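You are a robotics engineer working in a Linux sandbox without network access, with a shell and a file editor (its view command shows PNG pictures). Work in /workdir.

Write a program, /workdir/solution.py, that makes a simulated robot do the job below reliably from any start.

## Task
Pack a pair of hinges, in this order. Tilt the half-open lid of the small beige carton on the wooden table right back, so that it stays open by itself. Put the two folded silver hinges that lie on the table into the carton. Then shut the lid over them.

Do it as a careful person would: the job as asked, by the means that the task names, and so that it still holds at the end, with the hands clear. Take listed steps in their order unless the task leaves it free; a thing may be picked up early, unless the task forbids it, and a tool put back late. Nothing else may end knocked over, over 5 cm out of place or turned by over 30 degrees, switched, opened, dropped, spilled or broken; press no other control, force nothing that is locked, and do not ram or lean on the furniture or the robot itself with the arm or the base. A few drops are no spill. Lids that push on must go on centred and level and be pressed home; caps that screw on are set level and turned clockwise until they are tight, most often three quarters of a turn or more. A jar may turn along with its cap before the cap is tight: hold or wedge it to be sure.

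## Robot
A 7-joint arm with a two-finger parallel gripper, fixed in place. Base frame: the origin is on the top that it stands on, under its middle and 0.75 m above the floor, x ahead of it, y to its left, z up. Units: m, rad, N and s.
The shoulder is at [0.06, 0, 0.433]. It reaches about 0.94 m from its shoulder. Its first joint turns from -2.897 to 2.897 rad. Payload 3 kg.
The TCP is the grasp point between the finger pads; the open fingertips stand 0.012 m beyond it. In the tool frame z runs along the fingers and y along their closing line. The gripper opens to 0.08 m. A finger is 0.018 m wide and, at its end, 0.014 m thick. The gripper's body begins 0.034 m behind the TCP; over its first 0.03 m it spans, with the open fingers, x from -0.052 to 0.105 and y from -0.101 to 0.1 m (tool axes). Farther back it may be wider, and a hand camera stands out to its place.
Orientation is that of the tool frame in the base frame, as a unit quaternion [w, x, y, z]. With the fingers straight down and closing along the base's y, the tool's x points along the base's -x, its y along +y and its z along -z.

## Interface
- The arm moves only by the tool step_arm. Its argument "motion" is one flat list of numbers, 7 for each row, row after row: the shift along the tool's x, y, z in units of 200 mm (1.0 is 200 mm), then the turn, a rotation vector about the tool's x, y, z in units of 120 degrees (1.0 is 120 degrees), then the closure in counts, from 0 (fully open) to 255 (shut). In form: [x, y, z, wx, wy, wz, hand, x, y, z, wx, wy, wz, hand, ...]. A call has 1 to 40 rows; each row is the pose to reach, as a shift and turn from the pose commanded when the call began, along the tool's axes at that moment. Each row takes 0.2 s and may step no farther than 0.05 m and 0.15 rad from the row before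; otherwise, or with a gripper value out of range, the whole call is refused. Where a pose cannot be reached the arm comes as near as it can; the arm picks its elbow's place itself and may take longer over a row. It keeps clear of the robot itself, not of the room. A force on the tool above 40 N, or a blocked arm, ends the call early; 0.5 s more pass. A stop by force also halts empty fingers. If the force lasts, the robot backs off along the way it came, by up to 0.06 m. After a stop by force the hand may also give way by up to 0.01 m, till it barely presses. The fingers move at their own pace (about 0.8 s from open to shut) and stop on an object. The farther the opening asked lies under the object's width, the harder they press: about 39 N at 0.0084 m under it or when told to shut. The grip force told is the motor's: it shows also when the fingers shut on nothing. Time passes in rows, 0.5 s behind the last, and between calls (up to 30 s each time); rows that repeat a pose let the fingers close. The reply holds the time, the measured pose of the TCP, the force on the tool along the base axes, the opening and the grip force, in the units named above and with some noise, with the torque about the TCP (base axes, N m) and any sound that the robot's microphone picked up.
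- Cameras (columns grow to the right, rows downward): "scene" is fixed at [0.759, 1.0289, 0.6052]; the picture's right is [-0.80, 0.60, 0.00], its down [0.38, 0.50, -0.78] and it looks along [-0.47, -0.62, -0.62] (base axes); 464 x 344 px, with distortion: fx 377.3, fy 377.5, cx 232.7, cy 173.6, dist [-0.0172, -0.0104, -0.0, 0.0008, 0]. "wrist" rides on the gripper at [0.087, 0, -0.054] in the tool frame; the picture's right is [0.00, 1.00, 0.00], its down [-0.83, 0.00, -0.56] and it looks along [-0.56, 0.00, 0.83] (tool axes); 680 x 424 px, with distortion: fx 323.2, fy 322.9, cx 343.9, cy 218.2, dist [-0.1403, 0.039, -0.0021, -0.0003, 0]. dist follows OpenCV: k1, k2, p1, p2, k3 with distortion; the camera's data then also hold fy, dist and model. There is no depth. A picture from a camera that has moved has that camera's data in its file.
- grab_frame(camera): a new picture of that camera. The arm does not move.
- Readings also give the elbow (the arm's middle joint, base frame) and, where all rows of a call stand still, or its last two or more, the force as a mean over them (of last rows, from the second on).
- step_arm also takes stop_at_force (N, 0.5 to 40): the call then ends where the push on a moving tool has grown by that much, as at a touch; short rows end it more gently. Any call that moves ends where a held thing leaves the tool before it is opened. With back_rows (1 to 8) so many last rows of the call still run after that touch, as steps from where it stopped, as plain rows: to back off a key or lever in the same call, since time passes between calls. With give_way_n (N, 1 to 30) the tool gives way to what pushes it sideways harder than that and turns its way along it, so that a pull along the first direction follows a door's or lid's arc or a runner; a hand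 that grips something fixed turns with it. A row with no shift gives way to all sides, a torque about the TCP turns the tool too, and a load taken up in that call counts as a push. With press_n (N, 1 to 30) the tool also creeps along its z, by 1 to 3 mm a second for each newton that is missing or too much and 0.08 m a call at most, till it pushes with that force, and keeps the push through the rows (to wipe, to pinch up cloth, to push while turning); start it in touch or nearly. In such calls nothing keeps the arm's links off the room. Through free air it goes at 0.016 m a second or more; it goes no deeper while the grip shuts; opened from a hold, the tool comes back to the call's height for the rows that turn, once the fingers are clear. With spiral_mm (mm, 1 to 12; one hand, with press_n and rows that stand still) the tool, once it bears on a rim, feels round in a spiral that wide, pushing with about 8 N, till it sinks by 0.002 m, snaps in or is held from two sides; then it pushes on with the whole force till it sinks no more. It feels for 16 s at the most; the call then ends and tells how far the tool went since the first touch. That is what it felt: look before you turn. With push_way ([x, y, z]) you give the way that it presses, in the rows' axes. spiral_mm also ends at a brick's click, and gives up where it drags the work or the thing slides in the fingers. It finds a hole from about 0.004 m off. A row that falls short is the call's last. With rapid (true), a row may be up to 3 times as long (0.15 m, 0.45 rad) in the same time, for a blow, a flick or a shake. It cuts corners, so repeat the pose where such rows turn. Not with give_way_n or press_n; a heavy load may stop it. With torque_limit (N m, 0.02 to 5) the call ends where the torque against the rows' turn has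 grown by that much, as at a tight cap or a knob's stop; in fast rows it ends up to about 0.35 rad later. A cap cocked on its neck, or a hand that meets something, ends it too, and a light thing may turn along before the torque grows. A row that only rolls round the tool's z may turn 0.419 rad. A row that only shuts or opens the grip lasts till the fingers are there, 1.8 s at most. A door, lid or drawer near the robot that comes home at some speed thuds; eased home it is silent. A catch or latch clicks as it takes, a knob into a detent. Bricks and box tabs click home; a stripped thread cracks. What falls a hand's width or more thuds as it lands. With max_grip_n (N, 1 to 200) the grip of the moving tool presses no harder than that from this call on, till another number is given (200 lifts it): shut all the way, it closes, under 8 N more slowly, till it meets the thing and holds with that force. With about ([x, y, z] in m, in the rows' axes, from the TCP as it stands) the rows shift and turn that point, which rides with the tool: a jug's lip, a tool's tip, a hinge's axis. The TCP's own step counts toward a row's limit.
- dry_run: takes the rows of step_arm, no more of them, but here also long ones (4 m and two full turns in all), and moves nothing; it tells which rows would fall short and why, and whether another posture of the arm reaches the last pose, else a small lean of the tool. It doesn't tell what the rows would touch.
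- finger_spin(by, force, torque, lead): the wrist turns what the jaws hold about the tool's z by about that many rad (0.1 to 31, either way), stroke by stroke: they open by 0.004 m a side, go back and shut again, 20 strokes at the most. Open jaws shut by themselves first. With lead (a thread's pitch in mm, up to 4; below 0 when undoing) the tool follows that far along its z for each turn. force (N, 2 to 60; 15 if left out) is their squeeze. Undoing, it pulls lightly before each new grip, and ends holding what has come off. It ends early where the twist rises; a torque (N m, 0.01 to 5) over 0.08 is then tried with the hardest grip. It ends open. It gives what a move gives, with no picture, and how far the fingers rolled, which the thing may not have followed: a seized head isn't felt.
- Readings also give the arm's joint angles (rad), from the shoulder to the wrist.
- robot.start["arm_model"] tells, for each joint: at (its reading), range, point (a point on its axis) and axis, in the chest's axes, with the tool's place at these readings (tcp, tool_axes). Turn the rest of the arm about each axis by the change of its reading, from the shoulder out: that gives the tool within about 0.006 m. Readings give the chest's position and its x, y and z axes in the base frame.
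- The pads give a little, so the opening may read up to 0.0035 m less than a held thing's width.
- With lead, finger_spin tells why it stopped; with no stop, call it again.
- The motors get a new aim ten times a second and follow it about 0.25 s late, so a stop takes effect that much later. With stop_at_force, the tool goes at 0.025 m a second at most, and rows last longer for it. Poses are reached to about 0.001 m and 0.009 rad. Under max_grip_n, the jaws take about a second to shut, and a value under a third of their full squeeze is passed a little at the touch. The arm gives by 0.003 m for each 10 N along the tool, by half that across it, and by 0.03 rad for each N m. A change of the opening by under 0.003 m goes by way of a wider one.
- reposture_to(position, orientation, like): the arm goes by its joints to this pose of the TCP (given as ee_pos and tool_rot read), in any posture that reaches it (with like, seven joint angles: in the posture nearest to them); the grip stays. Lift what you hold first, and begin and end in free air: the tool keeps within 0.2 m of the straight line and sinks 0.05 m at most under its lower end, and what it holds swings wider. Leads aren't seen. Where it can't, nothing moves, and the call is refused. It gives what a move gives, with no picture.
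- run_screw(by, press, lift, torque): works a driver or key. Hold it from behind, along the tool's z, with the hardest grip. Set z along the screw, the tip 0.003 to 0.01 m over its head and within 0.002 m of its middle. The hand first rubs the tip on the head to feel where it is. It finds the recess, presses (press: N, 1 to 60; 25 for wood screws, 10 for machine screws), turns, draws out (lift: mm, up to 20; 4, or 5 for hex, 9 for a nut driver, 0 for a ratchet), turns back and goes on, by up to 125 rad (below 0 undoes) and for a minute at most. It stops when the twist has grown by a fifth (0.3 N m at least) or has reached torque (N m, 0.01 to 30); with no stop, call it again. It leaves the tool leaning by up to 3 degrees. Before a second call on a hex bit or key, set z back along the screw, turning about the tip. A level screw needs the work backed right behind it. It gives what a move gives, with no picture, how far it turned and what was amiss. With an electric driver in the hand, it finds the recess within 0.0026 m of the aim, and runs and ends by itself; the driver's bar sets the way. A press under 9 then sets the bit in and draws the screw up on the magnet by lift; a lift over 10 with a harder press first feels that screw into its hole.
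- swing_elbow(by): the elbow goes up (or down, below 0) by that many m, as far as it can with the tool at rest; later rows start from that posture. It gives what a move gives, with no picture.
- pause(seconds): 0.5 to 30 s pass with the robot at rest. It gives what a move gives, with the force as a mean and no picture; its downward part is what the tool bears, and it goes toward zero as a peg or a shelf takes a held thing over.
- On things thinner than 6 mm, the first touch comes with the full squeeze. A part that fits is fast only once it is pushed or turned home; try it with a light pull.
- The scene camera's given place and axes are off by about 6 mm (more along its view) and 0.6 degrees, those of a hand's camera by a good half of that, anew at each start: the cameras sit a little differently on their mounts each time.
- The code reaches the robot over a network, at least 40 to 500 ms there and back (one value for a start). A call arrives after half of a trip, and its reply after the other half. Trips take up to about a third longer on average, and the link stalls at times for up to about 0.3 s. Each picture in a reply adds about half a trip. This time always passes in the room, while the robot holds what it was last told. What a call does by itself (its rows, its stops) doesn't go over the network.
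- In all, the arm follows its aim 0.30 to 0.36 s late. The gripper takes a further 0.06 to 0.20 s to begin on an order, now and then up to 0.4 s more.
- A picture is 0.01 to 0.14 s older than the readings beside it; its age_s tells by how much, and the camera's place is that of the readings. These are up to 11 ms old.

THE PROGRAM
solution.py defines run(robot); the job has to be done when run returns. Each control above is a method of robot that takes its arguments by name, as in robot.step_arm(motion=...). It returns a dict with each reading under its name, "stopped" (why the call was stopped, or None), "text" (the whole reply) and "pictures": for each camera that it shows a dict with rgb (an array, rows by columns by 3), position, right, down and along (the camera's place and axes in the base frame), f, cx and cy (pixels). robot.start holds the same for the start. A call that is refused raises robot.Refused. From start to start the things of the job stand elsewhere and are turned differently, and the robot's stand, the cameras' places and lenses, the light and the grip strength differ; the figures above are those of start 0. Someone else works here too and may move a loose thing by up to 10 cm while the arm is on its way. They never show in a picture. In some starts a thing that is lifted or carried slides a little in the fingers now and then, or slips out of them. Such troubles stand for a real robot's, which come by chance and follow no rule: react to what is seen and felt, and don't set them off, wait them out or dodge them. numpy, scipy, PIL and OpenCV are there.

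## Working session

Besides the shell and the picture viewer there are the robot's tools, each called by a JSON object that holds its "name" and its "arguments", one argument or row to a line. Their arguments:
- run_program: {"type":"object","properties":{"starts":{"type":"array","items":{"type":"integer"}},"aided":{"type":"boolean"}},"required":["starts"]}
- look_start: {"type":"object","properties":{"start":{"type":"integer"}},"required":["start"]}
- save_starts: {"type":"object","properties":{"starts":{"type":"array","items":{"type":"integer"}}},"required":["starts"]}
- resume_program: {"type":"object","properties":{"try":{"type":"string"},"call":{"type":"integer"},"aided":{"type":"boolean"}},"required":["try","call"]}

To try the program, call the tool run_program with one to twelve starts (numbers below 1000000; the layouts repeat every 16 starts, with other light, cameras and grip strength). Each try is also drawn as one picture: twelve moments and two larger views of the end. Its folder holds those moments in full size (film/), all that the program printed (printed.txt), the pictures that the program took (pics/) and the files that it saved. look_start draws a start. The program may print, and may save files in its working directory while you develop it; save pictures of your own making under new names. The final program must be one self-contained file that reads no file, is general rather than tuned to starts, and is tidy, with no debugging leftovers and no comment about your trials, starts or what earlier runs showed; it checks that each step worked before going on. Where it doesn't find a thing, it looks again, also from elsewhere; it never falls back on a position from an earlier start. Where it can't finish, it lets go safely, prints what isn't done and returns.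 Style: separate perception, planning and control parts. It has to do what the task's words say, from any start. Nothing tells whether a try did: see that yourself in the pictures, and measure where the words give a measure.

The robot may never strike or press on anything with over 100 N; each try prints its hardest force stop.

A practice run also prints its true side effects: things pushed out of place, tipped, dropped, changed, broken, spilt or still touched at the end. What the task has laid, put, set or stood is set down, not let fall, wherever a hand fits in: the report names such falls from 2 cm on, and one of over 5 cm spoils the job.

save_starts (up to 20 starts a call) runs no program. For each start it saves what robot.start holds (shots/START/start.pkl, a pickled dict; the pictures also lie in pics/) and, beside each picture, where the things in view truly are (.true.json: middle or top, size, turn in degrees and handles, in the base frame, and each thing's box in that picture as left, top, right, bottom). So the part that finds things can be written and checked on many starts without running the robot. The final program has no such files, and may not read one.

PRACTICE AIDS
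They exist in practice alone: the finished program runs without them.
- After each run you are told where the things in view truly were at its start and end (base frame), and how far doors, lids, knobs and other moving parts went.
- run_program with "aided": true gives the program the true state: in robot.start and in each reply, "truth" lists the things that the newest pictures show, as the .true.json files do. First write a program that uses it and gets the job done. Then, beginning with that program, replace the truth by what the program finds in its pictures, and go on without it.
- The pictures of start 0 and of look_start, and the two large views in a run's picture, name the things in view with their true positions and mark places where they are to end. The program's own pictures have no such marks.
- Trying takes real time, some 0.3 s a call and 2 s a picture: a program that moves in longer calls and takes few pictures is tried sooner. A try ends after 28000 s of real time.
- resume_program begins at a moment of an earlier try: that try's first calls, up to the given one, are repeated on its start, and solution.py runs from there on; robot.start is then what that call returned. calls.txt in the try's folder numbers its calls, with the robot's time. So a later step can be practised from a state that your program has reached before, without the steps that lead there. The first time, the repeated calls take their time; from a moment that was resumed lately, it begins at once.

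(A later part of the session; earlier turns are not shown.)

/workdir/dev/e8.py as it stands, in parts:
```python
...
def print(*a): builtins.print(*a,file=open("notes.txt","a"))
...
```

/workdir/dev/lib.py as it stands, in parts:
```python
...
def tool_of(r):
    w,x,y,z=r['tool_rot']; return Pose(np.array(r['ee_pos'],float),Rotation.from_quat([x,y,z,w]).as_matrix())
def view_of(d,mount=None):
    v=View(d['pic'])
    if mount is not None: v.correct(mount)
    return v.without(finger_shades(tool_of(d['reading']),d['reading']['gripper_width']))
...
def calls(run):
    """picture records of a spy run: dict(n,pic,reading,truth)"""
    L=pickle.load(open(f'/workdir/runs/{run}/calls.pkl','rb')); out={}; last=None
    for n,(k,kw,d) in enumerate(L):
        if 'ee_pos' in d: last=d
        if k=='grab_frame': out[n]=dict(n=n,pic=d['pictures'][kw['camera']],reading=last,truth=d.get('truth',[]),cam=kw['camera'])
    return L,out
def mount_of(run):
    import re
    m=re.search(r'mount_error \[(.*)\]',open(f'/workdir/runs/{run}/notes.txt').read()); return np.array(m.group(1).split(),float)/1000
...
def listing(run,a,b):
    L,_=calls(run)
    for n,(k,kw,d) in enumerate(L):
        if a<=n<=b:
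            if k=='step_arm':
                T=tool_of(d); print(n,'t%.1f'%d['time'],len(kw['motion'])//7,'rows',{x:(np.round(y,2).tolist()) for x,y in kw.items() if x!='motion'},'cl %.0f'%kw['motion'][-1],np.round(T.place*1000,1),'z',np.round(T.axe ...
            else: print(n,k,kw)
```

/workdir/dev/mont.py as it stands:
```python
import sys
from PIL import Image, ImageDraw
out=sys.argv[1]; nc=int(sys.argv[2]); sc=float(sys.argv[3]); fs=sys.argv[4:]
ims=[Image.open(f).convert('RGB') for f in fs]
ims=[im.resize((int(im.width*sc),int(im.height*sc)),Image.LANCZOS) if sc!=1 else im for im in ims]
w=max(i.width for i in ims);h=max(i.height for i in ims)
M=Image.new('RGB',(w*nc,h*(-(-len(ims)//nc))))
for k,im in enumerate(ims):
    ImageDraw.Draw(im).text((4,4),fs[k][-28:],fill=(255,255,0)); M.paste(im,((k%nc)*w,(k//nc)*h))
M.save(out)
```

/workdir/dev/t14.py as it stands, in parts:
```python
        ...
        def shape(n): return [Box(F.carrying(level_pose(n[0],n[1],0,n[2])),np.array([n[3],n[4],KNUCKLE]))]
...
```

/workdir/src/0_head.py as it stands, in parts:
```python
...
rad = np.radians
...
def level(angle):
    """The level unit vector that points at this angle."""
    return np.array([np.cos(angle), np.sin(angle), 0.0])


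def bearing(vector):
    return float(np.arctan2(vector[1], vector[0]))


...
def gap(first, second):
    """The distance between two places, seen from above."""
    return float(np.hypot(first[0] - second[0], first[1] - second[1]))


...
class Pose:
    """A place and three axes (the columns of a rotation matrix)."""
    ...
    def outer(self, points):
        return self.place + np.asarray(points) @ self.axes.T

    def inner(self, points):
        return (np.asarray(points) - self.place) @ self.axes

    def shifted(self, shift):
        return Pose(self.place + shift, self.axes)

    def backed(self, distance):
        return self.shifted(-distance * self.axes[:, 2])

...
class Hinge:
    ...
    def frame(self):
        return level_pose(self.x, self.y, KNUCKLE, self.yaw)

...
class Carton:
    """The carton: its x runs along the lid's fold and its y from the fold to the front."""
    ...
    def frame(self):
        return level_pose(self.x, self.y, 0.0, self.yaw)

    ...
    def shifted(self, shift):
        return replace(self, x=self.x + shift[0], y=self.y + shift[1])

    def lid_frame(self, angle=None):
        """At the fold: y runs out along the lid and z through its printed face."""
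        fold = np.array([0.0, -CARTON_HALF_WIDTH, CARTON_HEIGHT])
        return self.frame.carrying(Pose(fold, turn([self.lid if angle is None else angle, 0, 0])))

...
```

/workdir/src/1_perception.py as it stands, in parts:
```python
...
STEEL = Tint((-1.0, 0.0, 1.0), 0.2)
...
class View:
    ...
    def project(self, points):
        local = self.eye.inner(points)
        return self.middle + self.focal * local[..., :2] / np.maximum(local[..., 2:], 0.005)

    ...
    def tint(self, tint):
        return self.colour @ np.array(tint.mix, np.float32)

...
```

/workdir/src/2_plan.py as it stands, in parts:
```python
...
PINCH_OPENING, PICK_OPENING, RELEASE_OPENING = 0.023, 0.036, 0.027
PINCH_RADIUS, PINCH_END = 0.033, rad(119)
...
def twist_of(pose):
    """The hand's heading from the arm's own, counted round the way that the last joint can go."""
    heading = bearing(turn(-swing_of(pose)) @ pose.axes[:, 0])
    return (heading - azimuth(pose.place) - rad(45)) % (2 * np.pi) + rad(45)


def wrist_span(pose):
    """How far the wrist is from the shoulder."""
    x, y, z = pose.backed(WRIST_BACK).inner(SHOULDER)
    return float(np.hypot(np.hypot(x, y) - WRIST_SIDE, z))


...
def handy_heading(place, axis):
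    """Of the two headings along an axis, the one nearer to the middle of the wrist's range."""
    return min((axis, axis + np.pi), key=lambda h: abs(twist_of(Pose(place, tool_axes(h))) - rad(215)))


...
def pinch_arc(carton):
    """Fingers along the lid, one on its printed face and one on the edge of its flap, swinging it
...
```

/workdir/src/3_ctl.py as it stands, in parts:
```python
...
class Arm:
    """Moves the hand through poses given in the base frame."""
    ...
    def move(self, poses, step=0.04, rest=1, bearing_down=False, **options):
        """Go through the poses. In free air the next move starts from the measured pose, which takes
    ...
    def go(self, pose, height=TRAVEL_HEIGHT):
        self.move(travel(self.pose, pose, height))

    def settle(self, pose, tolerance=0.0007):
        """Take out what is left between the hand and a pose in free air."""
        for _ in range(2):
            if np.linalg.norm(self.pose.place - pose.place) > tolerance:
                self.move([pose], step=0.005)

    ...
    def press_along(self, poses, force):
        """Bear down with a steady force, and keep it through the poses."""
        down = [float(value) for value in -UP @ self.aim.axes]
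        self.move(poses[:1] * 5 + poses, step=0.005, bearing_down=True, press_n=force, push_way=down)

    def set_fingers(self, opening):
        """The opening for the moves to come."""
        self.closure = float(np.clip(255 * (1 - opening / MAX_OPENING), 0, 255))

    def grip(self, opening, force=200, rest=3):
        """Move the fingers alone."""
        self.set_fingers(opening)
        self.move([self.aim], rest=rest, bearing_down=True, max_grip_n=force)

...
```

{"name": "run_program", "arguments": {
  "starts": [12,13],
  "aided": true
}}

```text
start 12: the program crashed; ended at 190 s after 79 calls; force stops 0; side effects: carton tipped; carton was pushed out of place; carton was dropped, not set down; picture: runs/015_start12/film.png
truly, at the start (base frame, m): carton lid middle [0.55, -0.059, 0.045], turned to 65.0 degrees (shut 0.0, open 150.0); butt hinge middle [0.742, -0.14, 0.003], turned 163.0 degrees; hinge carton top [0.55, -0.05, 0.001], turned 180.0 degrees; butt hinge middle [0.3, 0.01, 0.003], turned 134.0 degrees; twin electrodes middle [0.4, -0.393, 0.135], slid to -0.0 (shut 0.0, open 0.031); bench welder main switch middle [0.233, -0.444, 0.106], turned to 0.0 degrees (shut 0.0, open 90.0); bench welder heat dial middle [0.165, -0.444, 0.106], turned to 0.0 degrees (shut -50.0, open 50.0); welding shuttle middle [0.36, -0.357, 0.028], slid to 0.0 (shut 0.0, open 0.105); bench welder counter reset button middle [0.097, -0.446, 0.107], slid to -0.0 (shut 0.0, open 0.003); steel flap blank middle [0.125, -0.325, 0.001], turned -159.0 degrees; steel flap blank middle [0.026, -0.292, 0.001], turned 167.0 degrees; hinge leaf middle [0.301, 0.009, 0.005], turned to 180.0 degrees (shut 180.0, open 0.0); hinge carton middle [0.55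, -0.05, 0.014], turned 180.0 degrees; steel flap blank middle [-0.08, -0.312, 0.001], turned -142.0 degrees
truly, at the end (base frame, m): butt hinge middle [0.742, -0.14, 0.003], turned 163.0 degrees; butt hinge middle [0.3, 0.01, 0.003], turned 134.0 degrees; hinge leaf middle [0.301, 0.009, 0.005], turned to 180.0 degrees (shut 180.0, open 0.0); hinge leaf middle [0.743, -0.14, 0.005], turned to 180.0 degrees (shut 180.0, open 0.0)
truly, parts that move: carton lid turns from 0 (shut) to 150 (open) degrees: 65 at the start, 64.8 to 134.9 on the way, 119.9 at the end; twin electrodes slides from 0 (shut) to 31 (open) mm: -0 at the start, -0 to -0 on the way, -0 at the end; bench welder main switch turns from 0 (shut) to 90 (open) degrees: 0 at the start, 0 to 0 on the way, 0 at the end; bench welder heat dial turns from -50 (shut) to 50 (open) degrees: 0 at the start, 0 to 0 on the way, 0 at the end; welding shuttle slides from 0 (shut) to 105 (open) mm: 0 at the start, 0 to 0 on the way, 0 at the end; bench welder counter reset button slides from 0 (shut) to 3 (open) mm: -0 at the start, -0 to -0 on the way, -0 at the end; hinge leaf turns from 180 (shut) to 0 (open) degrees: 180 at the start, 180 to 180 on the way, 180 at the end; hinge leaf turns from 180 (shut) to 0 (open) degrees: 180 at the start, 180 to 180 on the way, 180 at the end
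0.03 65>124 w8.6/8.4 F4 d4 | 124>124 w8.7/8.7 F2 d3 | 134>124 w8.1/8.1 F6 d2 | 124>124 w8.4/8.5 F4 d3
Traceback (most recent call last):
  File "solution.py", line 980, in run
    C,_=truth()
        ~~~~~^^
  File "solution.py", line 955, in truth
    c=[t for t in things(d,'hinge carton') if 'centre' in t][0]; l=things(d,'carton lid')[0]
      ~~~~~~~~~~~~~~~~~~~~~~~~~~~~~~~~~~~~~~~~~~~~~~~~~~~~~~^^^
IndexError: list index out of range

start 13: the program crashed; ended at 0 s after 0 calls; force stops 0; side effects: none; picture: runs/015_start13/film.png
truly, at the start (base frame, m): carton lid middle [0.431, 0.347, 0.045], turned to 65.0 degrees (shut 0.0, open 150.0); butt hinge middle [0.602, 0.493, 0.003], turned -2.0 degrees; hinge carton top [0.424, 0.354, 0.001], turned -135.0 degrees; butt hinge middle [0.375, 0.407, 0.003], turned 109.0 degrees; twin electrodes middle [0.561, 0.005, 0.135], slid to -0.0 (shut 0.0, open 0.031); bench welder weld button middle [0.474, -0.247, 0.211], slid to -0.0 (shut 0.0, open 0.005); bench welder main switch middle [0.479, -0.149, 0.106], turned to 0.0 degrees (shut 0.0, open 90.0); welding shuttle middle [0.507, 0.002, 0.028], slid to 0.0 (shut 0.0, open 0.105); bench welder heat dial middle [0.43, -0.197, 0.106], turned to 0.0 degrees (shut -50.0, open 50.0); bench welder counter reset button middle [0.384, -0.247, 0.107], slid to -0.0 (shut 0.0, open 0.003); steel flap blank middle [0.318, -0.141, 0.001], turned -114.0 degrees
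truly, at the end (base frame, m): carton lid middle [0.431, 0.347, 0.045], turned to 65.0 degrees (shut 0.0, open 150.0); butt hinge middle [0.602, 0.493, 0.003], turned -2.0 degrees; hinge carton top [0.424, 0.354, 0.001], turned -135.0 degrees; butt hinge middle [0.375, 0.407, 0.003], turned 109.0 degrees; twin electrodes middle [0.561, 0.005, 0.135], slid to -0.0 (shut 0.0, open 0.031); bench welder weld button middle [0.474, -0.247, 0.211], slid to -0.0 (shut 0.0, open 0.005); bench welder main switch middle [0.479, -0.149, 0.106], turned to 0.0 degrees (shut 0.0, open 90.0); welding shuttle middle [0.507, 0.002, 0.028], slid to 0.0 (shut 0.0, open 0.105); bench welder heat dial middle [0.43, -0.197, 0.106], turned to 0.0 degrees (shut -50.0, open 50.0); bench welder counter reset button middle [0.384, -0.247, 0.107], slid to -0.0 (shut 0.0, open 0.003); steel flap blank middle [0.318, -0.141, 0.001], turned -114.0 degrees
truly, parts that move: carton lid turns from 0 (shut) to 150 (open) degrees: 65 at the start, 65 to 65 on the way, 65 at the end; twin electrodes slides from 0 (shut) to 31 (open) mm: -0 at the start, -0 to -0 on the way, -0 at the end; bench welder weld button slides from 0 (shut) to 5 (open) mm: -0 at the start, -0 to -0 on the way, -0 at the end; bench welder main switch turns from 0 (shut) to 90 (open) degrees: 0 at the start, 0 to 0 on the way, 0 at the end; welding shuttle slides from 0 (shut) to 105 (open) mm: 0 at the start, 0 to 0 on the way, 0 at the end; bench welder heat dial turns from -50 (shut) to 50 (open) degrees: 0 at the start, 0 to 0 on the way, 0 at the end; bench welder counter reset button slides from 0 (shut) to 3 (open) mm: -0 at the start, -0 to -0 on the way, -0 at the end
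Traceback (most recent call last):
  File "solution.py", line 957, in run
    C,_=truth(robot.start)
        ~~~~~^^^^^^^^^^^^^
  File "solution.py", line 955, in truth
    c=[t for t in things(d,'hinge carton') if 'centre' in t][0]; l=things(d,'carton lid')[0]
      ~~~~~~~~~~~~~~~~~~~~~~~~~~~~~~~~~~~~~~~~~~~~~~~~~~~~~~^^^
IndexError: list index out of range
```

View /workdir/runs/015_start12/film.png

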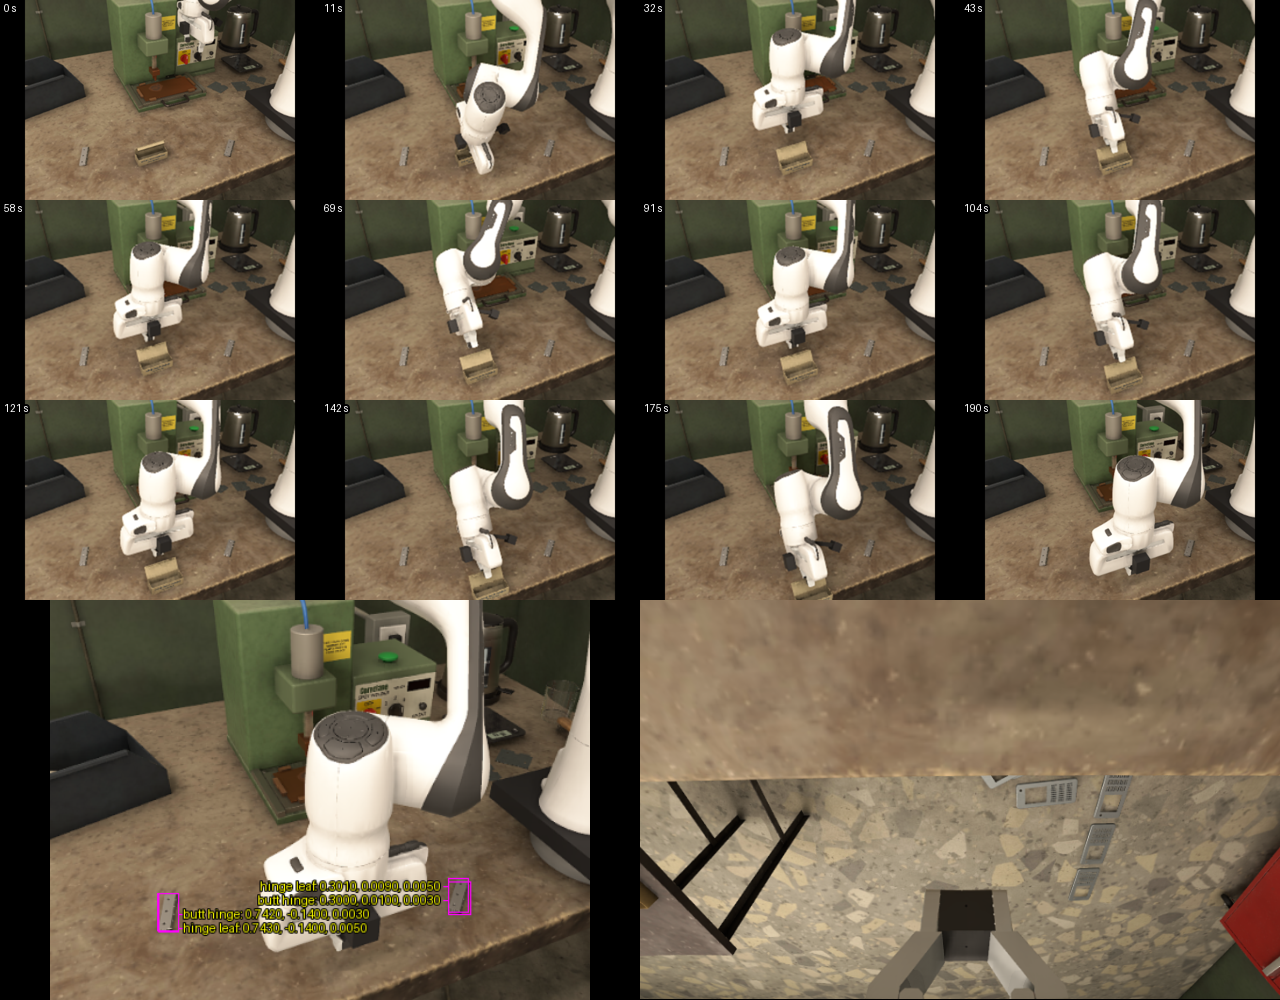

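```bash
cd /workdir && cat > dev/e10.py <<'E'

def things(d,name): return [t for t in d['truth'] if t['name']==name]
def run(robot):
    global PINCH_RADIUS, PINCH_END
    arm=Arm(robot); rng=np.random.default_rng(1)
    def truth(d=None):
        d=d or robot.grab_frame(camera='wrist')
        c=[t for t in things(d,'hinge carton') if 'top' in t][0]; l=things(d,'carton lid')[0]
        return Carton(c['top'][0],c['top'][1],rad(c['yaw'])+np.pi,rad(l['now'])),c['top'][2]>0.005
    C,_=truth(robot.start)
    for radius in (0.030,0.033,0.0315,0.036,0.0285,0.024):
        out=[]
        for k in range(6):
            PINCH_RADIUS=radius; PINCH_END=rad(119 if C.lid<rad(92) else 67)
            arm.set_fingers(PINCH_OPENING); arc=pinch_arc(C); a0=arc[0]
            if radius<0.027: arc=[p.shifted(0.0037*C.lid_frame(a).axes[:,2]) for p,a in zip(arc,np.linspace(C.lid,PINCH_END,len(arc)))]
            arm.go(a0.backed(0.035)); arm.move([a0.backed(0.022)],step=0.01); arm.move([a0],step=0.004); arm.settle(a0)
            if radius<0.027: arm.move([arc[0]],step=0.005)
            arm.grip(0.0,force=8,rest=5); w=arm.opening
            arm.press_along(arc,4); w2=arm.opening; F=arm.reading['contact_force'][2]
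            arm.grip(0.02 if radius>0.027 else 0.03); end=arm.pose; arm.move([end.backed(0.035)])
            D,stuck=truth(); note=''
            if stuck:
                note=' STUCK'
                arm.move([end],step=0.005); arm.move([end.backed(-0.004)],step=0.002); note+=' F%.1f'%arm.reading['contact_force'][2]; arm.grip(0.03); arm.move([end.backed(0.035)])
                D,stuck=truth(); note+=' still' if stuck else ' freed'
                if stuck: print(radius,out,note); return
            out.append('%.0f>%.0f w%.1f/%.1f F%.0f d%.0f%s'%(np.degrees(C.lid),np.degrees(D.lid),w*1e3,w2*1e3,F,1e3*gap(C.place,D.place),note))
            C=D
            if C.lid<rad(52): print(radius,out,'low',np.degrees(C.lid)); return
        print(radius,' | '.join(out))
E
cat src/0_head.py src/1_perception.py src/2_plan.py src/3_ctl.py dev/e10.py > solution.py
```

```text
(no output)
```

{"name": "run_program", "arguments": {
  "starts": [12,2],
  "aided": true
}}

```text
start 12: the program crashed; ended at 101 s after 42 calls; force stops 0; side effects: carton tipped; carton was pushed out of place; picture: runs/016_start12/film.png
truly, at the start (base frame, m): carton lid middle [0.55, -0.059, 0.045], turned to 65.0 degrees (shut 0.0, open 150.0); butt hinge middle [0.742, -0.14, 0.003], turned 163.0 degrees; hinge carton top [0.55, -0.05, 0.001], turned 180.0 degrees; butt hinge middle [0.3, 0.01, 0.003], turned 134.0 degrees; twin electrodes middle [0.4, -0.393, 0.135], slid to -0.0 (shut 0.0, open 0.031); bench welder main switch middle [0.233, -0.444, 0.106], turned to 0.0 degrees (shut 0.0, open 90.0); bench welder heat dial middle [0.165, -0.444, 0.106], turned to 0.0 degrees (shut -50.0, open 50.0); welding shuttle middle [0.36, -0.357, 0.028], slid to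 0.0 (shut 0.0, open 0.105); bench welder counter reset button middle [0.097, -0.446, 0.107], slid to -0.0 (shut 0.0, open 0.003); steel flap blank middle [0.125, -0.325, 0.001], turned -159.0 degrees; steel flap blank middle [0.026, -0.292, 0.001], turned 167.0 degrees; hinge leaf middle [0.301, 0.009, 0.005], turned to 180.0 degrees (shut 180.0, open 0.0); hinge carton middle [0.55, -0.05, 0.014], turned 180.0 degrees; steel flap blank middle [-0.08, -0.312, 0.001], turned -142.0 degrees
truly, at the end (base frame, m): carton lid middle [0.552, -0.037, 0.008], turned to 69.6 degrees (shut 0.0, open 150.0); butt hinge middle [0.742, -0.14, 0.003], turned 163.0 degrees; hinge carton top [0.552, 0.007, 0.017], turned 180.0 degrees; butt hinge middle [0.3, 0.01, 0.003], turned 134.0 degrees; hinge carton middle [0.552, -0.005, 0.018], turned 180.0 degrees; hinge leaf middle [0.743, -0.14, 0.005], turned to 180.0 degrees (shut 180.0, open 0.0); hinge leaf middle [0.301, 0.009, 0.005], turned to 180.0 degrees (shut 180.0, open 0.0); welding shuttle middle [0.36, -0.357, 0.028], slid to 0.0 (shut 0.0, open 0.105)
truly, parts that move: carton lid turns from 0 (shut) to 150 (open) degrees: 65 at the start, 41.4 to 126.1 on the way, 69.6 at the end; twin electrodes slides from 0 (shut) to 31 (open) mm: -0 at the start, -0 to -0 on the way, -0 at the end; bench welder main switch turns from 0 (shut) to 90 (open) degrees: 0 at the start, 0 to 0 on the way, 0 at the end; bench welder heat dial turns from -50 (shut) to 50 (open) degrees: 0 at the start, 0 to 0 on the way, 0 at the end; welding shuttle slides from 0 (shut) to 105 (open) mm: 0 at the start, 0 to 0 on the way, 0 at the end; bench welder counter reset button slides from 0 (shut) to 3 (open) mm: -0 at the start, -0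 to -0 on the way, -0 at the end; hinge leaf turns from 180 (shut) to 0 (open) degrees: 180 at the start, 180 to 180 on the way, 180 at the end; hinge leaf turns from 180 (shut) to 0 (open) degrees: 180 at the start, 180 to 180 on the way, 180 at the end
Traceback (most recent call last):
  File "solution.py", line 967, in run
    arm.press_along(arc,4); w2=arm.opening; F=arm.reading['contact_force'][2]
    ~~~~~~~~~~~~~~~^^^^^^^
  File "solution.py", line 935, in press_along
    self.move(poses[:1] * 5 + poses, step=0.005, bearing_down=True, press_n=force, push_way=down)
    ~~~~~~~~~^^^^^^^^^^^^^^^^^^^^^^^^^^^^^^^^^^^^^^^^^^^^^^^^^^^^^^^^^^^^^^^^^^^^^^^^^^^^^^^^^^^^
  File "solution.py", line 907, in move
    raise Interrupted(self.reading["stopped"] or "the arm fell short")
<run_path>.Interrupted: stopped in row 30: the held thing left the tool; the commanded pose is now the measured one

start 2: the program crashed; ended at 79 s after 32 calls; force stops 0; side effects: none; picture: runs/016_start2/film.png
truly, at the start (base frame, m): carton lid middle [0.501, 0.418, 0.045], turned to 65.0 degrees (shut 0.0, open 150.0); butt hinge middle [0.545, 0.572, 0.003], turned 128.0 degrees; hinge carton top [0.495, 0.424, 0.001], turned -135.0 degrees; butt hinge middle [0.262, 0.278, 0.003], turned 22.0 degrees; hinge leaf middle [0.26, 0.277, 0.005], turned to 180.0 degrees (shut 180.0, open 0.0); hinge carton middle [0.495, 0.424, 0.014], turned -135.0 degrees
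truly, at the end (base frame, m): carton lid middle [0.504, 0.421, 0.043], turned to 125.0 degrees (shut 0.0, open 150.0); butt hinge middle [0.545, 0.572, 0.003], turned 128.0 degrees; hinge carton middle [0.484, 0.442, 0.014], turned -135.0 degrees; hinge leaf middle [0.546, 0.571, 0.005], turned to 180.0 degrees (shut 180.0, open 0.0); welding shuttle middle [0.578, 0.073, 0.028], slid to 0.0 (shut 0.0, open 0.105)
truly, parts that move: carton lid turns from 0 (shut) to 150 (open) degrees: 65 at the start, 65 to 126.9 on the way, 125 at the end; hinge leaf turns from 180 (shut) to 0 (open) degrees: 180 at the start, 180 to 180 on the way, 180 at the end; hinge leaf turns from 180 (shut) to 0 (open) degrees: 180 at the start, 180 to 180 on the way, 180 at the end; hinge leaf turns from 180 (shut) to 0 (open) degrees: 180 at the start, 180 to 180 on the way, 180 at the end; welding shuttle slides from 0 (shut) to 105 (open) mm: 0 at the start, 0 to 0 on the way, 0 at the end
Traceback (most recent call last):
  File "solution.py", line 969, in run
    D,stuck=truth(); note=''
            ~~~~~^^
  File "solution.py", line 955, in truth
    c=[t for t in things(d,'hinge carton') if 'top' in t][0]; l=things(d,'carton lid')[0]
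      ~~~~~~~~~~~~~~~~~~~~~~~~~~~~~~~~~~~~~~~~~~~~~~~~~~~^^^
IndexError: list index out of range
```

```bash
cd /workdir && ls runs/016_start12/pics runs/016_start12/film; cat runs/016_start12/calls.txt | tail -12; python dev/mont.py dev/m.png 4 0.8 runs/016_start12/film/*.png
```

```text
runs/016_start12/film:
00_0s.png
01_6s.png
02_17s.png
03_23s.png
04_38s.png
05_45s.png
06_58s.png
07_64s.png
08_78s.png
09_85s.png
10_101s.png
11_101s.png

runs/016_start12/pics:
000_scene.json
000_scene.png
000_wrist.json
000_wrist.png
011_wrist.json
011_wrist.png
023_wrist.json
023_wrist.png
035_wrist.json
035_wrist.png
047_wrist.json
047_wrist.png
31 72.1 s step_arm
32 78.1 s step_arm
33 80.9 s step_arm
34 82.2 s step_arm
35 82.5 s grab_frame
36 84.7 s step_arm
37 86.2 s step_arm
38 88.6 s step_arm
39 89.9 s step_arm
40 91.2 s step_arm
41 94.0 s step_arm
42 100.9 s step_arm
```

View /workdir/dev/m.png

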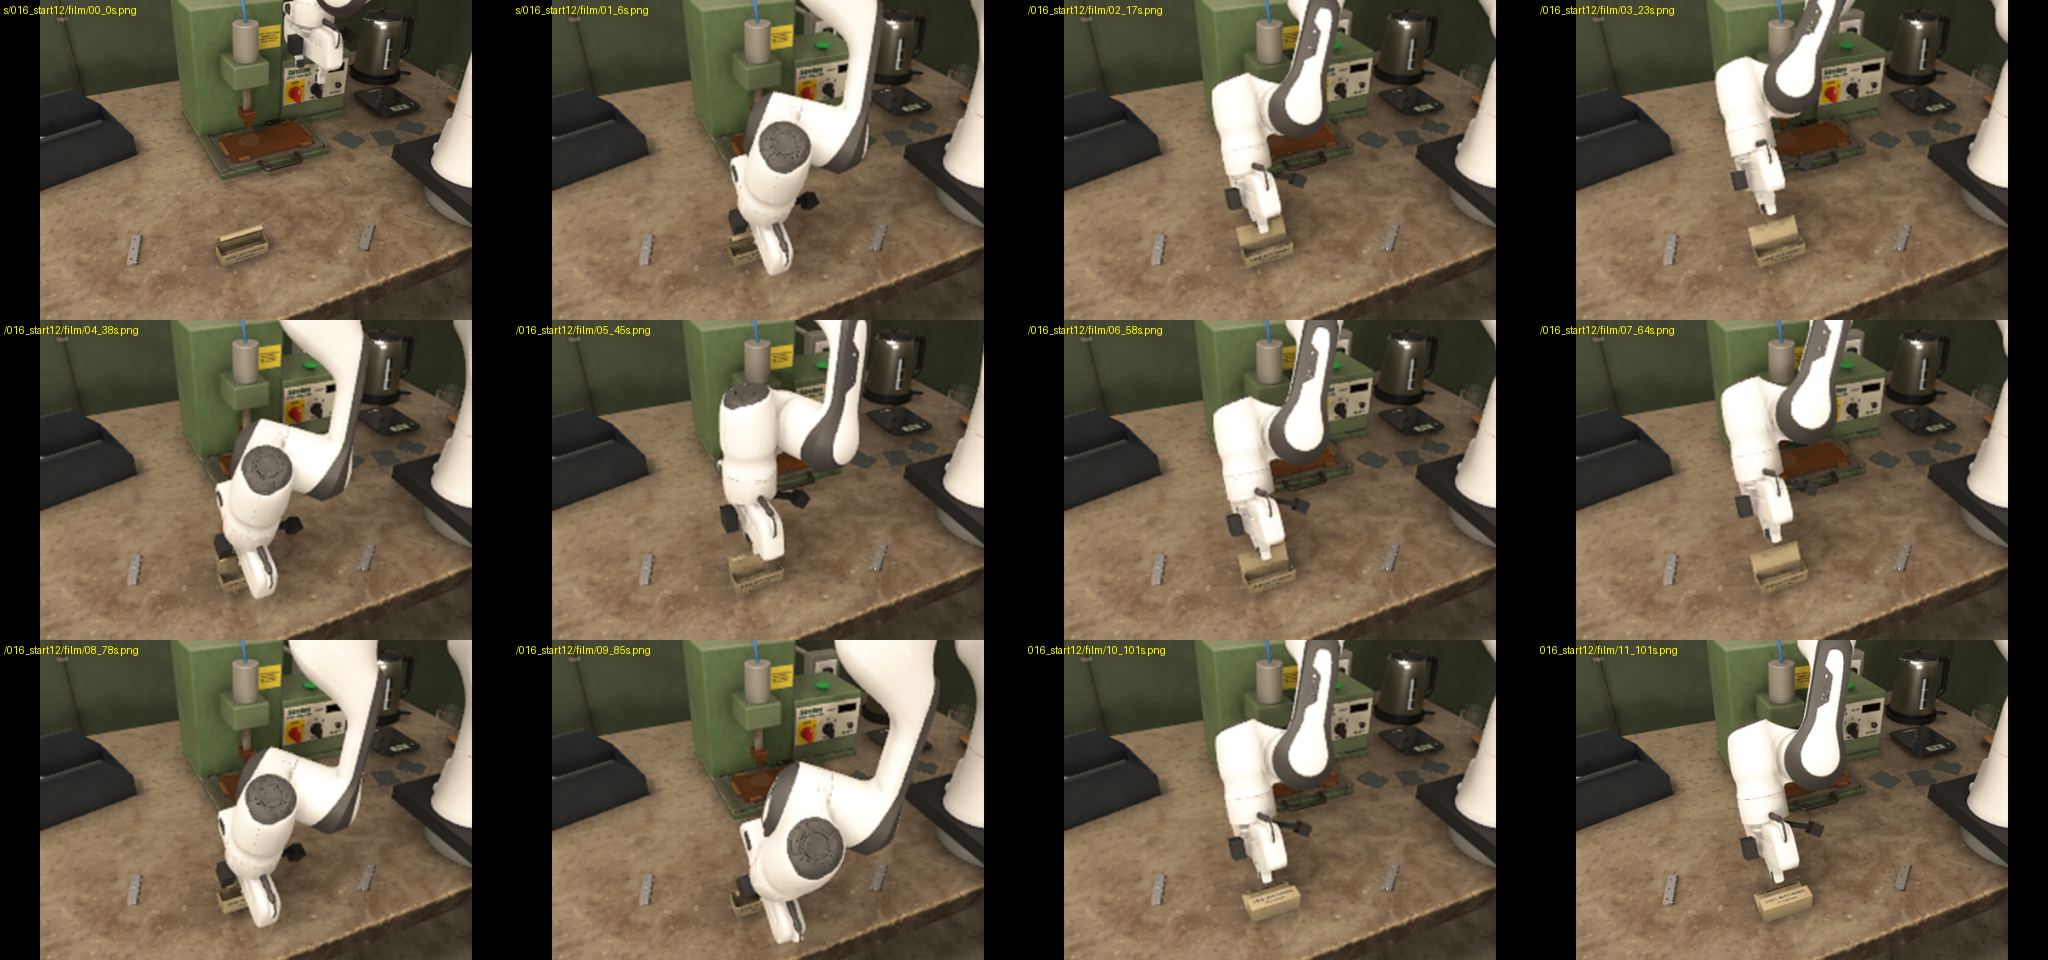

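```bash
cd /workdir && cat > dev/e10.py <<'E'

def things(d,name): return [t for t in d['truth'] if t['name']==name]
def run(robot):
    arm=Arm(robot); rng=np.random.default_rng(1)
    def truth(d=None):
        d=d or robot.grab_frame(camera='wrist')
        if not things(d,'carton lid'): d=robot.grab_frame(camera='scene')
        l=things(d,'carton lid')[0]; ax=np.array(l['axis']); yaw=bearing(ax); fr=level(yaw+np.pi/2); piv=np.array(l['pivot']); h=np.array(l['handles'][0])-piv
        tl=[t['tilt'] for t in things(d,'hinge carton') if 'tilt' in t]
        tilt=tl[0] if tl else np.degrees(np.arctan2(h[2],h@fr))-l['now']-2
        return Carton(*(piv+0.017*fr)[:2],yaw,rad(l['now'])),tilt,piv[2]
    def pose(C,angle,r,off):
        lid=C.lid_frame(angle); along,out=level(handy_heading(C.place,C.yaw)),-lid.axes[:,1]
        return Pose(lid.outer([0,r,off]),np.column_stack([along,np.cross(out,along),out]))
    def arc(C,a,b,r,off): return [pose(C,x,r,off) for x in np.linspace(a,b,2+int(abs(b-a)/rad(3)))]
    def swing(C,end,r,grip,press,steps):
        mid=-0.0037; off=0 if r<0.027 else mid; s='r%.0f g%d p%d %.0f:'%(r*1e3,grip,press,np.degrees(C.lid))
        arm.set_fingers(0.019); arm.go(pose(C,C.lid,0.065,mid)); arm.move([pose(C,C.lid,0.05,mid)],step=0.01); arm.settle(pose(C,C.lid,0.05,mid))
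        arm.move([pose(C,C.lid,max(r,0.026),mid),pose(C,C.lid,r,off)],step=0.004); arm.settle(pose(C,C.lid,r,off))
        arm.grip(0.0,force=grip,rest=5); s+=' w%.1f'%(arm.opening*1e3)
        def snap(tag):
            D,t,z=truth(); return ' [%s lid %.0f tilt %.0f d %.0f z%.0f F%.0f w%.1f]'%(tag,np.degrees(D.lid),t,1e3*C.frame.inner(D.place)[1],z*1e3,arm.reading['contact_force'][2],arm.opening*1e3)
        try:
            if steps:
                s+=snap('pinch'); arm.press_along([arm.aim],press); s+=snap('press')
            arm.press_along(arc(C,C.lid,end,r,off),press); s+=snap('end')
        except Interrupted as e: s+=' '+str(e)[:60]
        arm.grip(0.03); arm.move([arm.pose.backed(0.04)]); s+=snap('free'); print(s)
        return truth()[0]
    C=truth(robot.start)[0]
    for r,grip,press in ((0.023,200,4),(0.023,15,4),(0.023,200,7),(0.030,20,3),(0.030,8,2),(0.030,8,4)):
        C=swing(C,rad(119),r,grip,press,True)
        if C.lid<rad(95): return
        C=swing(C,rad(66),0.023,200,4,False)
        if C.lid<rad(56): return
E
cat src/0_head.py src/1_perception.py src/2_plan.py src/3_ctl.py dev/e10.py > solution.py
```

```text
(no output)
```

{"name": "run_program", "arguments": {
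  "starts": [2],
  "aided": true
}}

```text
start 2: the program ran to its end; ended at 159 s after 77 calls; force stops 0; side effects: carton was pushed out of place; carton lid is still touched; picture: runs/017_start2/film.png
truly, at the start (base frame, m): carton lid middle [0.501, 0.418, 0.045], turned to 65.0 degrees (shut 0.0, open 150.0); butt hinge middle [0.545, 0.572, 0.003], turned 128.0 degrees; hinge carton top [0.495, 0.424, 0.001], turned -135.0 degrees; butt hinge middle [0.262, 0.278, 0.003], turned 22.0 degrees; hinge leaf middle [0.26, 0.277, 0.005], turned to 180.0 degrees (shut 180.0, open 0.0); hinge carton middle [0.495, 0.424, 0.014], turned -135.0 degrees
truly, at the end (base frame, m): carton lid middle [0.488, 0.442, 0.07], turned to 54.6 degrees (shut 0.0, open 150.0); butt hinge middle [0.545, 0.572, 0.003], turned 128.0 degrees; hinge carton top [0.479, 0.451, 0.03], turned -135.0 degrees; butt hinge middle [0.262, 0.278, 0.003], turned 22.0 degrees; hinge carton middle [0.48, 0.45, 0.042], turned -135.0 degrees; hinge leaf middle [0.546, 0.571, 0.005], turned to 180.0 degrees (shut 180.0, open 0.0); hinge leaf middle [0.26, 0.277, 0.005], turned to 180.0 degrees (shut 180.0, open 0.0); welding shuttle middle [0.578, 0.073, 0.028], slid to 0.0 (shut 0.0, open 0.105)
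truly, parts that move: carton lid turns from 0 (shut) to 150 (open) degrees: 65 at the start, 54 to 119.1 on the way, 54.6 at the end; hinge leaf turns from 180 (shut) to 0 (open) degrees: 180 at the start, 180 to 180 on the way, 180 at the end; hinge leaf turns from 180 (shut) to 0 (open) degrees: 180 at the start, 180 to 180 on the way, 180 at the end; hinge leaf turns from 180 (shut) to 0 (open) degrees: 180 at the start, 180 to 180 on the way, 180 at the end; welding shuttle slides from 0 (shut) to 105 (open) mm: 0 at the start, 0 to 0 on the way, 0 at the end
r23 g200 p4 65: w0.5 [pinch lid 65 tilt 0 d 1 z27 F1 w0.5] [press lid 65 tilt 0 d 1 z27 F4 w0.5] [end lid 117 tilt 2 d 1 z27 F7 w0.5] [free lid 117 tilt 0 d 1 z27 F0 w30.5]
r23 g200 p4 117: w0.4 [end lid 63 tilt 3 d -0 z27 F6 w0.4] [free lid 63 tilt 0 d 1 z27 F-0 w30.7]
r23 g15 p4 63: w0.8 [pinch lid 64 tilt 0 d 1 z27 F1 w0.8] [press lid 63 tilt 0 d 1 z27 F3 w0.8] [end lid 119 tilt 1 d 2 z27 F8 w0.8] [free lid 119 tilt 0 d 2 z27 F-0 w29.9]
r23 g200 p4 119: w0.6 [end lid 62 tilt 4 d -1 z27 F7 w0.6] [free lid 62 tilt 0 d -0 z27 F1 w30.5]
r23 g200 p7 62: w0.6 [pinch lid 62 tilt 0 d 0 z27 F-0 w0.6] [press lid 61 tilt 1 d 1 z27 F6 w0.6] [end lid 119 tilt 1 d 1 z27 F12 w0.6] [free lid 119 tilt 0 d 1 z27 F0 w30.5]
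r23 g200 p4 119: w0.6 [end lid 56 tilt 10 d -2 z26 F7 w0.6] [free lid 55 tilt 9 d 20 z53 F1 w29.8]
```

```bash
cd /workdir && python - <<'E'
exec(open('/workdir/dev/lib.py').read())
listing('014_start6',72,78)
L,P=calls('014_start6'); print(L[76][2]['text']); print(L[75][2]['joint angles']); print(L[0][2]['arm_model'])
print(np.round(np.array(L[76][1]['motion']).reshape(-1,7),3))
E
grep -n "truth" runs/014_start6/notes.txt | sed -n 18,26p | cut -c1-200
```

```text
72 t175.3 13 rows {'stop_at_force': 4} cl 255 [374.  309.   50.5] z [-0.17 -0.17 -0.97] F [0.4, 0.3, 0.6] w 0.0204 24.3 
73 grab_frame {'camera': 'wrist'}
74 t179.8 4 rows {'max_grip_n': 200} cl 169 [373.9 308.9  49.5] z [-0.17 -0.17 -0.97] F [0.0, -0.5, -0.6] w 0.0277 0.2 
75 t181.5 4 rows {} cl 169 [374.6 308.9  90. ] z [-0.17 -0.17 -0.97] F [0.0, -0.1, 0.4] w 0.0277 0.0 
76 t183.2 7 rows {} cl 169 [377.2 312.6  99.2] z [ 0.   -0.01 -1.  ] F [0.2, 0.6, -0.5] w 0.0277 0.0 
77 t185.2 4 rows {'max_grip_n': 200} cl 128 [377.2 312.6  99.1] z [ 0.   -0.01 -1.  ] F [0.0, 0.2, 0.3] w 0.0394 0.0 
78 t186.8 3 rows {'max_grip_n': 200} cl 128 [377.3 312.4 118.5] z [ 0.   -0.01 -1.  ] F [1.3, 0.5, 0.5] w 0.0394 0.0 
time: 183.2
ee_pos: [0.3772, 0.3126, 0.0992]
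tool_rot: [0.004, 0.923, 0.385, 0.0]
contact_force: [0.2, 0.6, -0.5]
torque: [0.01, -0.04, -0.02]
gripper_width: 0.0277
gripper_force: 0.0
joint angles: [-1.951, -0.522, 2.857, 2.47, 0.667, 0.218, -3.644]
elbow: [0.1638, 0.2004, 0.6663]
out of reach, approached as far as the arm can: row 4 (row 4: joint 3, 7 at its end (1 is at the shoulder); short by 0.003 m and 0.14 rad)
joints allow a turn about the tool's z of: [6.109, 0.0]
chest position: [0.0001, 0.0002, 0.433]
chest axes: [[1.0, 0.0, 0.0], [0.0, 1.0, 0.0], [0.0, 0.0, 1.0]]
[-1.957, -0.572, 2.798, 2.344, 0.405, 0.541, -3.44]
{'at': [1.29783, -0.06877, 0.20193, 2.69514, 0.02775, 0.514, 1.47498], 'range': [[-2.86234, 2.86234], [-1.72788, 1.72788], [-2.86234, 2.86234], [0.10472, 3.03687], [-2.86234, 2.86234], [-0.57596, 3.12414], [-3.64774, 2.07694]], 'point': [[0.06, 0.0, 0.0], [0.06, 0.0, 0.0], [0.0542, -0.0209, 0.3153], [0.06, 0.0612, 0.3208], [0.0826, 0.3209, 0.027], [0.0826, 0.3209, 0.027], [0.091, 0.4085, -0.08]], 'axis': [[0.0, 0.0, 1.0], [-0.963, 0.2695, 0.0], [-0.0185, -0.0661, 0.9976], [-0.9974, 0.0714, -0.0138], [0.0471, 0.4895, -0.8708], [-0.9954, 0.0956, -0.0001], [0.0001, 0.0, -1.0]], 'slides': [False, False, False, False, False, False, False], 'tcp': [0.091, 0.4085, -0.18], 'tool_axes': [[-1.0, 0.0, -0.0001], [0.0, 1.0, 0.0], [0.0001, 0.0, -1.0]]}
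[[  0.     0.     0.     0.     0.     0.   168.94]
 [  0.01   0.    -0.02  -0.     0.06   0.   168.94]
 [  0.01   0.    -0.04  -0.     0.12   0.   168.94]
 [  0.02   0.    -0.06  -0.     0.18   0.   168.94]
 [  0.02   0.    -0.08  -0.     0.24   0.   168.94]
 [  0.02   0.    -0.08  -0.     0.24   0.   168.94]
 [  0.02   0.    -0.08  -0.     0.24   0.   168.94]]
38:      truth 53 [([0.388, 0.322], 45.0)] [150.0] [([0.39, 0.325, 0.004], 46.0, 0), ([0.336, 0.259, 0.003], 142.0, 0)] 
42:      truth 55 [([0.388, 0.322], 45.0)] [150.0] [([0.39, 0.325, 0.004], 46.0, 0), ([0.336, 0.259, 0.003], 142.0, 0)] 
43:      truth 57 [([0.388, 0.322], 45.0)] [150.0] [([0.39, 0.325, 0.004], 46.0, 0), ([0.336, 0.259, 0.003], 142.0, 0)] 
46:      truth 59 [([0.388, 0.322], 45.0)] [150.0] [([0.39, 0.325, 0.004], 46.0, 0), ([0.336, 0.259, 0.003], 142.0, 0)] 
49:      truth 61 [([0.388, 0.322], 45.0)] [150.0] [([0.39, 0.325, 0.004], 46.0, 0), ([0.336, 0.259, 0.003], 142.0, 0)] 
51:      truth 66 [([0.388, 0.322], 45.0)] [150.0] [([0.39, 0.325, 0.004], 46.0, 0), ([0.336, 0.259, 0.003], 142.0, 0)] 
53:      truth 69 [([0.388, 0.322], 45.0)] [150.0] [([0.39, 0.325, 0.004], 46.0, 0), ([0.391, 0.324, 0.085], 45.0, 26)] 
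57:      truth 73 [([0.388, 0.322], 45.0)] [150.0] [([0.39, 0.325, 0.004], 46.0, 1), ([0.39, 0.325, 0.026], 44.0, 27)] [172.9]
63:      truth 80 [([0.388, 0.322], 45.0)] [150.0] [([0.39, 0.325, 0.004], 46.0, 0), ([0.389, 0.323, 0.009], 48.0, 0)] 
```

```bash
cd /workdir && python - <<'E'
exec(open('/workdir/dev/lib.py').read())
L,P=calls('014_start6')
for n,(k,kw,d) in enumerate(L[:78]):
    if 'joint angles' in d and (n==0 or len(kw['motion'])>7*8): T=tool_of(d); print(n,np.round(d['joint angles'],2),np.round(T.place,2),'elbow',np.round(d['elbow'],2),'tw %.0f span %.2f'%(np.degrees(twist_of(T)),wrist_span(T)))
for r in ('013_start2','014_start1','014_start10','014_start12'):
    L,P=calls(r); q=np.array([d['joint angles'] for k,kw,d in L if 'joint angles' in d]); print(r,q.min(0),q.max(0))
E
```

```text
0 [ 1.3  -0.07  0.2   2.7   0.03  0.52  1.48] [0.09 0.41 0.25] elbow [0.06 0.06 0.75] tw 94 span 0.32
2 [ 0.66  0.82 -0.23  0.95  0.88  1.72  1.15] [0.6  0.49 0.43] elbow [0.3  0.16 0.59] tw 98 span 0.69
6 [ 1.4   0.33 -0.45  2.53  0.44  0.34  1.35] [0.35 0.35 0.16] elbow [0.13 0.16 0.71] tw 84 span 0.37
8 [ 0.99  0.41 -0.18  2.4   0.15  0.54 -0.1 ] [0.38 0.32 0.13] elbow [0.18 0.16 0.69] tw 180 span 0.41
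10 [ 0.76  0.39 -0.04  2.51 -0.33  0.26 -1.3 ] [0.39 0.31 0.13] elbow [0.2  0.13 0.7 ] tw 272 span 0.38
12 [ 0.71  0.35  0.    2.56 -0.01  0.23 -1.05] [0.4  0.29 0.14] elbow [0.2  0.12 0.7 ] tw 241 span 0.37
14 [ 1.11  0.35 -0.25  2.57  0.35  0.26  0.28] [0.37 0.31 0.14] elbow [0.16 0.16 0.7 ] tw 149 span 0.36
16 [ 1.63  0.7  -0.64  2.42 -0.07  0.26  0.38] [0.38 0.33 0.09] elbow [0.09 0.26 0.63] tw 179 span 0.41
21 [-0.11  0.82  0.6   2.34  0.09  0.3  -0.5 ] [0.41 0.3  0.06] elbow [0.34 0.02 0.6 ] tw 185 span 0.43
24 [ 0.24  0.39  0.38  2.53 -0.49  0.29 -0.7 ] [0.4  0.29 0.14] elbow [0.24 0.07 0.69] tw 240 span 0.37
26 [ 0.68  0.34  0.08  2.58 -0.15  0.23  0.66] [0.37 0.31 0.14] elbow [0.2  0.12 0.71] tw 148 span 0.36
28 [ 0.54  0.56  0.11  2.44 -0.35  0.16  0.21] [0.4  0.3  0.08] elbow [0.26 0.13 0.66] tw 183 span 0.40
29 [ 0.55  0.63  0.07  2.4  -0.38  0.12  0.2 ] [0.42 0.29 0.06] elbow [0.27 0.14 0.64] tw 186 span 0.41
30 [ 0.21  0.39  0.4   2.53 -0.56  0.28 -0.64] [0.4  0.29 0.14] elbow [0.24 0.07 0.7 ] tw 240 span 0.37
32 [ 0.62  0.34  0.14  2.58 -0.18  0.23  0.68] [0.37 0.31 0.14] elbow [0.21 0.11 0.7 ] tw 148 span 0.36
34 [ 0.78  1.15  0.28  0.86 -0.15  1.59  0.28] [0.47 0.57 0.19] elbow [0.27 0.24 0.49] tw 166 span 0.71
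36 [ 0.59  1.22  0.55  1.16 -0.75  0.79 -2.09] [0.51 0.63 0.11] elbow [0.3  0.22 0.47] tw 319 span 0.67
45 [-0.06  0.68  0.75  2.3  -0.74  0.76 -2.67] [0.38 0.31 0.11] elbow [0.31 0.04 0.64] tw 362 span 0.43
48 [ 0.04  0.83  0.61  2.23 -0.87  0.66 -2.58] [0.38 0.31 0.05] elbow [0.34 0.06 0.6 ] tw 362 span 0.44
54 [-0.37 -0.72  1.47  2.16 -0.05  1.27 -1.33] [0.3  0.41 0.43] elbow [-0.1   0.15  0.68] tw 255 span 0.48
56 [-0.3  -0.39  0.88  2.37  0.05  0.98 -1.83] [0.46 0.25 0.43] elbow [0.01 0.09 0.75] tw 283 span 0.42
58 [-0.82 -0.42  1.86  2.78 -0.1   0.3  -1.33] [0.33 0.27 0.19] elbow [0.02 0.17 0.71] tw 276 span 0.29
68 [-2.04 -0.51  2.86  2.35  0.26  0.6  -3.34] [0.37 0.31 0.11] elbow [0.18 0.19 0.67] tw 361 span 0.43
72 [-2.01 -0.68  2.86  2.3   0.45  0.48 -3.47] [0.37 0.31 0.05] elbow [0.19 0.23 0.63] tw 361 span 0.44
013_start2 [ 0.08 -0.08 -0.53  0.9  -1.31 -0.   -2.78] [1.33 1.27 0.69 2.68 0.78 1.57 1.55]
014_start1 [-0.41 -0.04 -0.59  1.21 -2.26 -0.56 -2.61] [1.24 1.27 0.81 2.65 0.7  1.51 1.74]
014_start10 [-0.63 -0.38 -0.64  2.08 -2.13  0.17 -2.62] [1.45 0.95 1.37 2.75 0.58 1.47 1.64]
014_start12 [-2.85 -1.51 -1.32  1.02 -0.73  0.26 -1.62] [0.39 0.93 1.62 2.88 1.66 2.16 1.89]
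```

```bash
cd /workdir && python - <<'E'
exec(open('/workdir/dev/lib.py').read())
L,P=calls('014_start12'); m=mount_of('014_start12')
g=np.stack(np.meshgrid(np.arange(0.2,0.7,0.005),np.arange(-0.9,-0.3,0.005),np.arange(0.25,0.65,0.005),indexing='ij'),-1).reshape(-1,3)
yes=np.zeros(len(g)); seen=np.zeros(len(g))
for n,d in P.items():
    if d['cam']!='wrist' or n<56: continue
    v=view_of(d,m); blue=cv2.dilate((v.tint(STEEL)>0.5).astype(np.uint8),np.ones((5,5),np.uint8))
    if blue.sum()<300: continue
    p=np.round(v.project(g)).astype(int); ok=(v.eye.inner(g)[:,2]>0.03)&(p[:,0]>=0)&(p[:,1]>=0)&(p[:,0]<blue.shape[1])&(p[:,1]<blue.shape[0]); p=p[ok]
    s=v.seen[p[:,1],p[:,0]]; seen[ok]+=s; yes[ok]+=s&(blue[p[:,1],p[:,0]]>0)
k=(seen>=5)&(yes>=0.95*seen); H=g[k]; print(len(H)); 
for y in np.arange(-0.8,-0.35,0.04):
    s=np.abs(H[:,1]-y)<0.02
    if s.any(): print(round(y,2),H[s].min(0),H[s].max(0))
print(L[55][2]['text'][:900])
E
```

```text
0
time: 143.7
ee_pos: [0.3957, -0.5365, 0.4418]
tool_rot: [-0.126, 0.906, 0.306, 0.263]
contact_force: [-2.5, 0.5, 5.6]
torque: [-0.09, 0.07, 0.01]
gripper_width: 0.0227
gripper_force: 0.1
joint angles: [-0.873, 0.405, -0.374, 1.539, 0.674, 1.527, 1.117]
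elbow: [0.1619, -0.1692, 0.6907]
joints allow a turn about the tool's z of: [1.047, -4.887]
chest position: [0.0001, 0.0002, 0.4329]
chest axes: [[1.0, 0.0003, 0.0001], [-0.0003, 1.0, -0.0001], [-0.0001, 0.0001, 1.0]]
stops so far: 1, the hardest at 40 N
stopped in row 14: the force on the tool passed its limit at 40 N (the readings are from after the stop); the commanded pose is now the measured one
```

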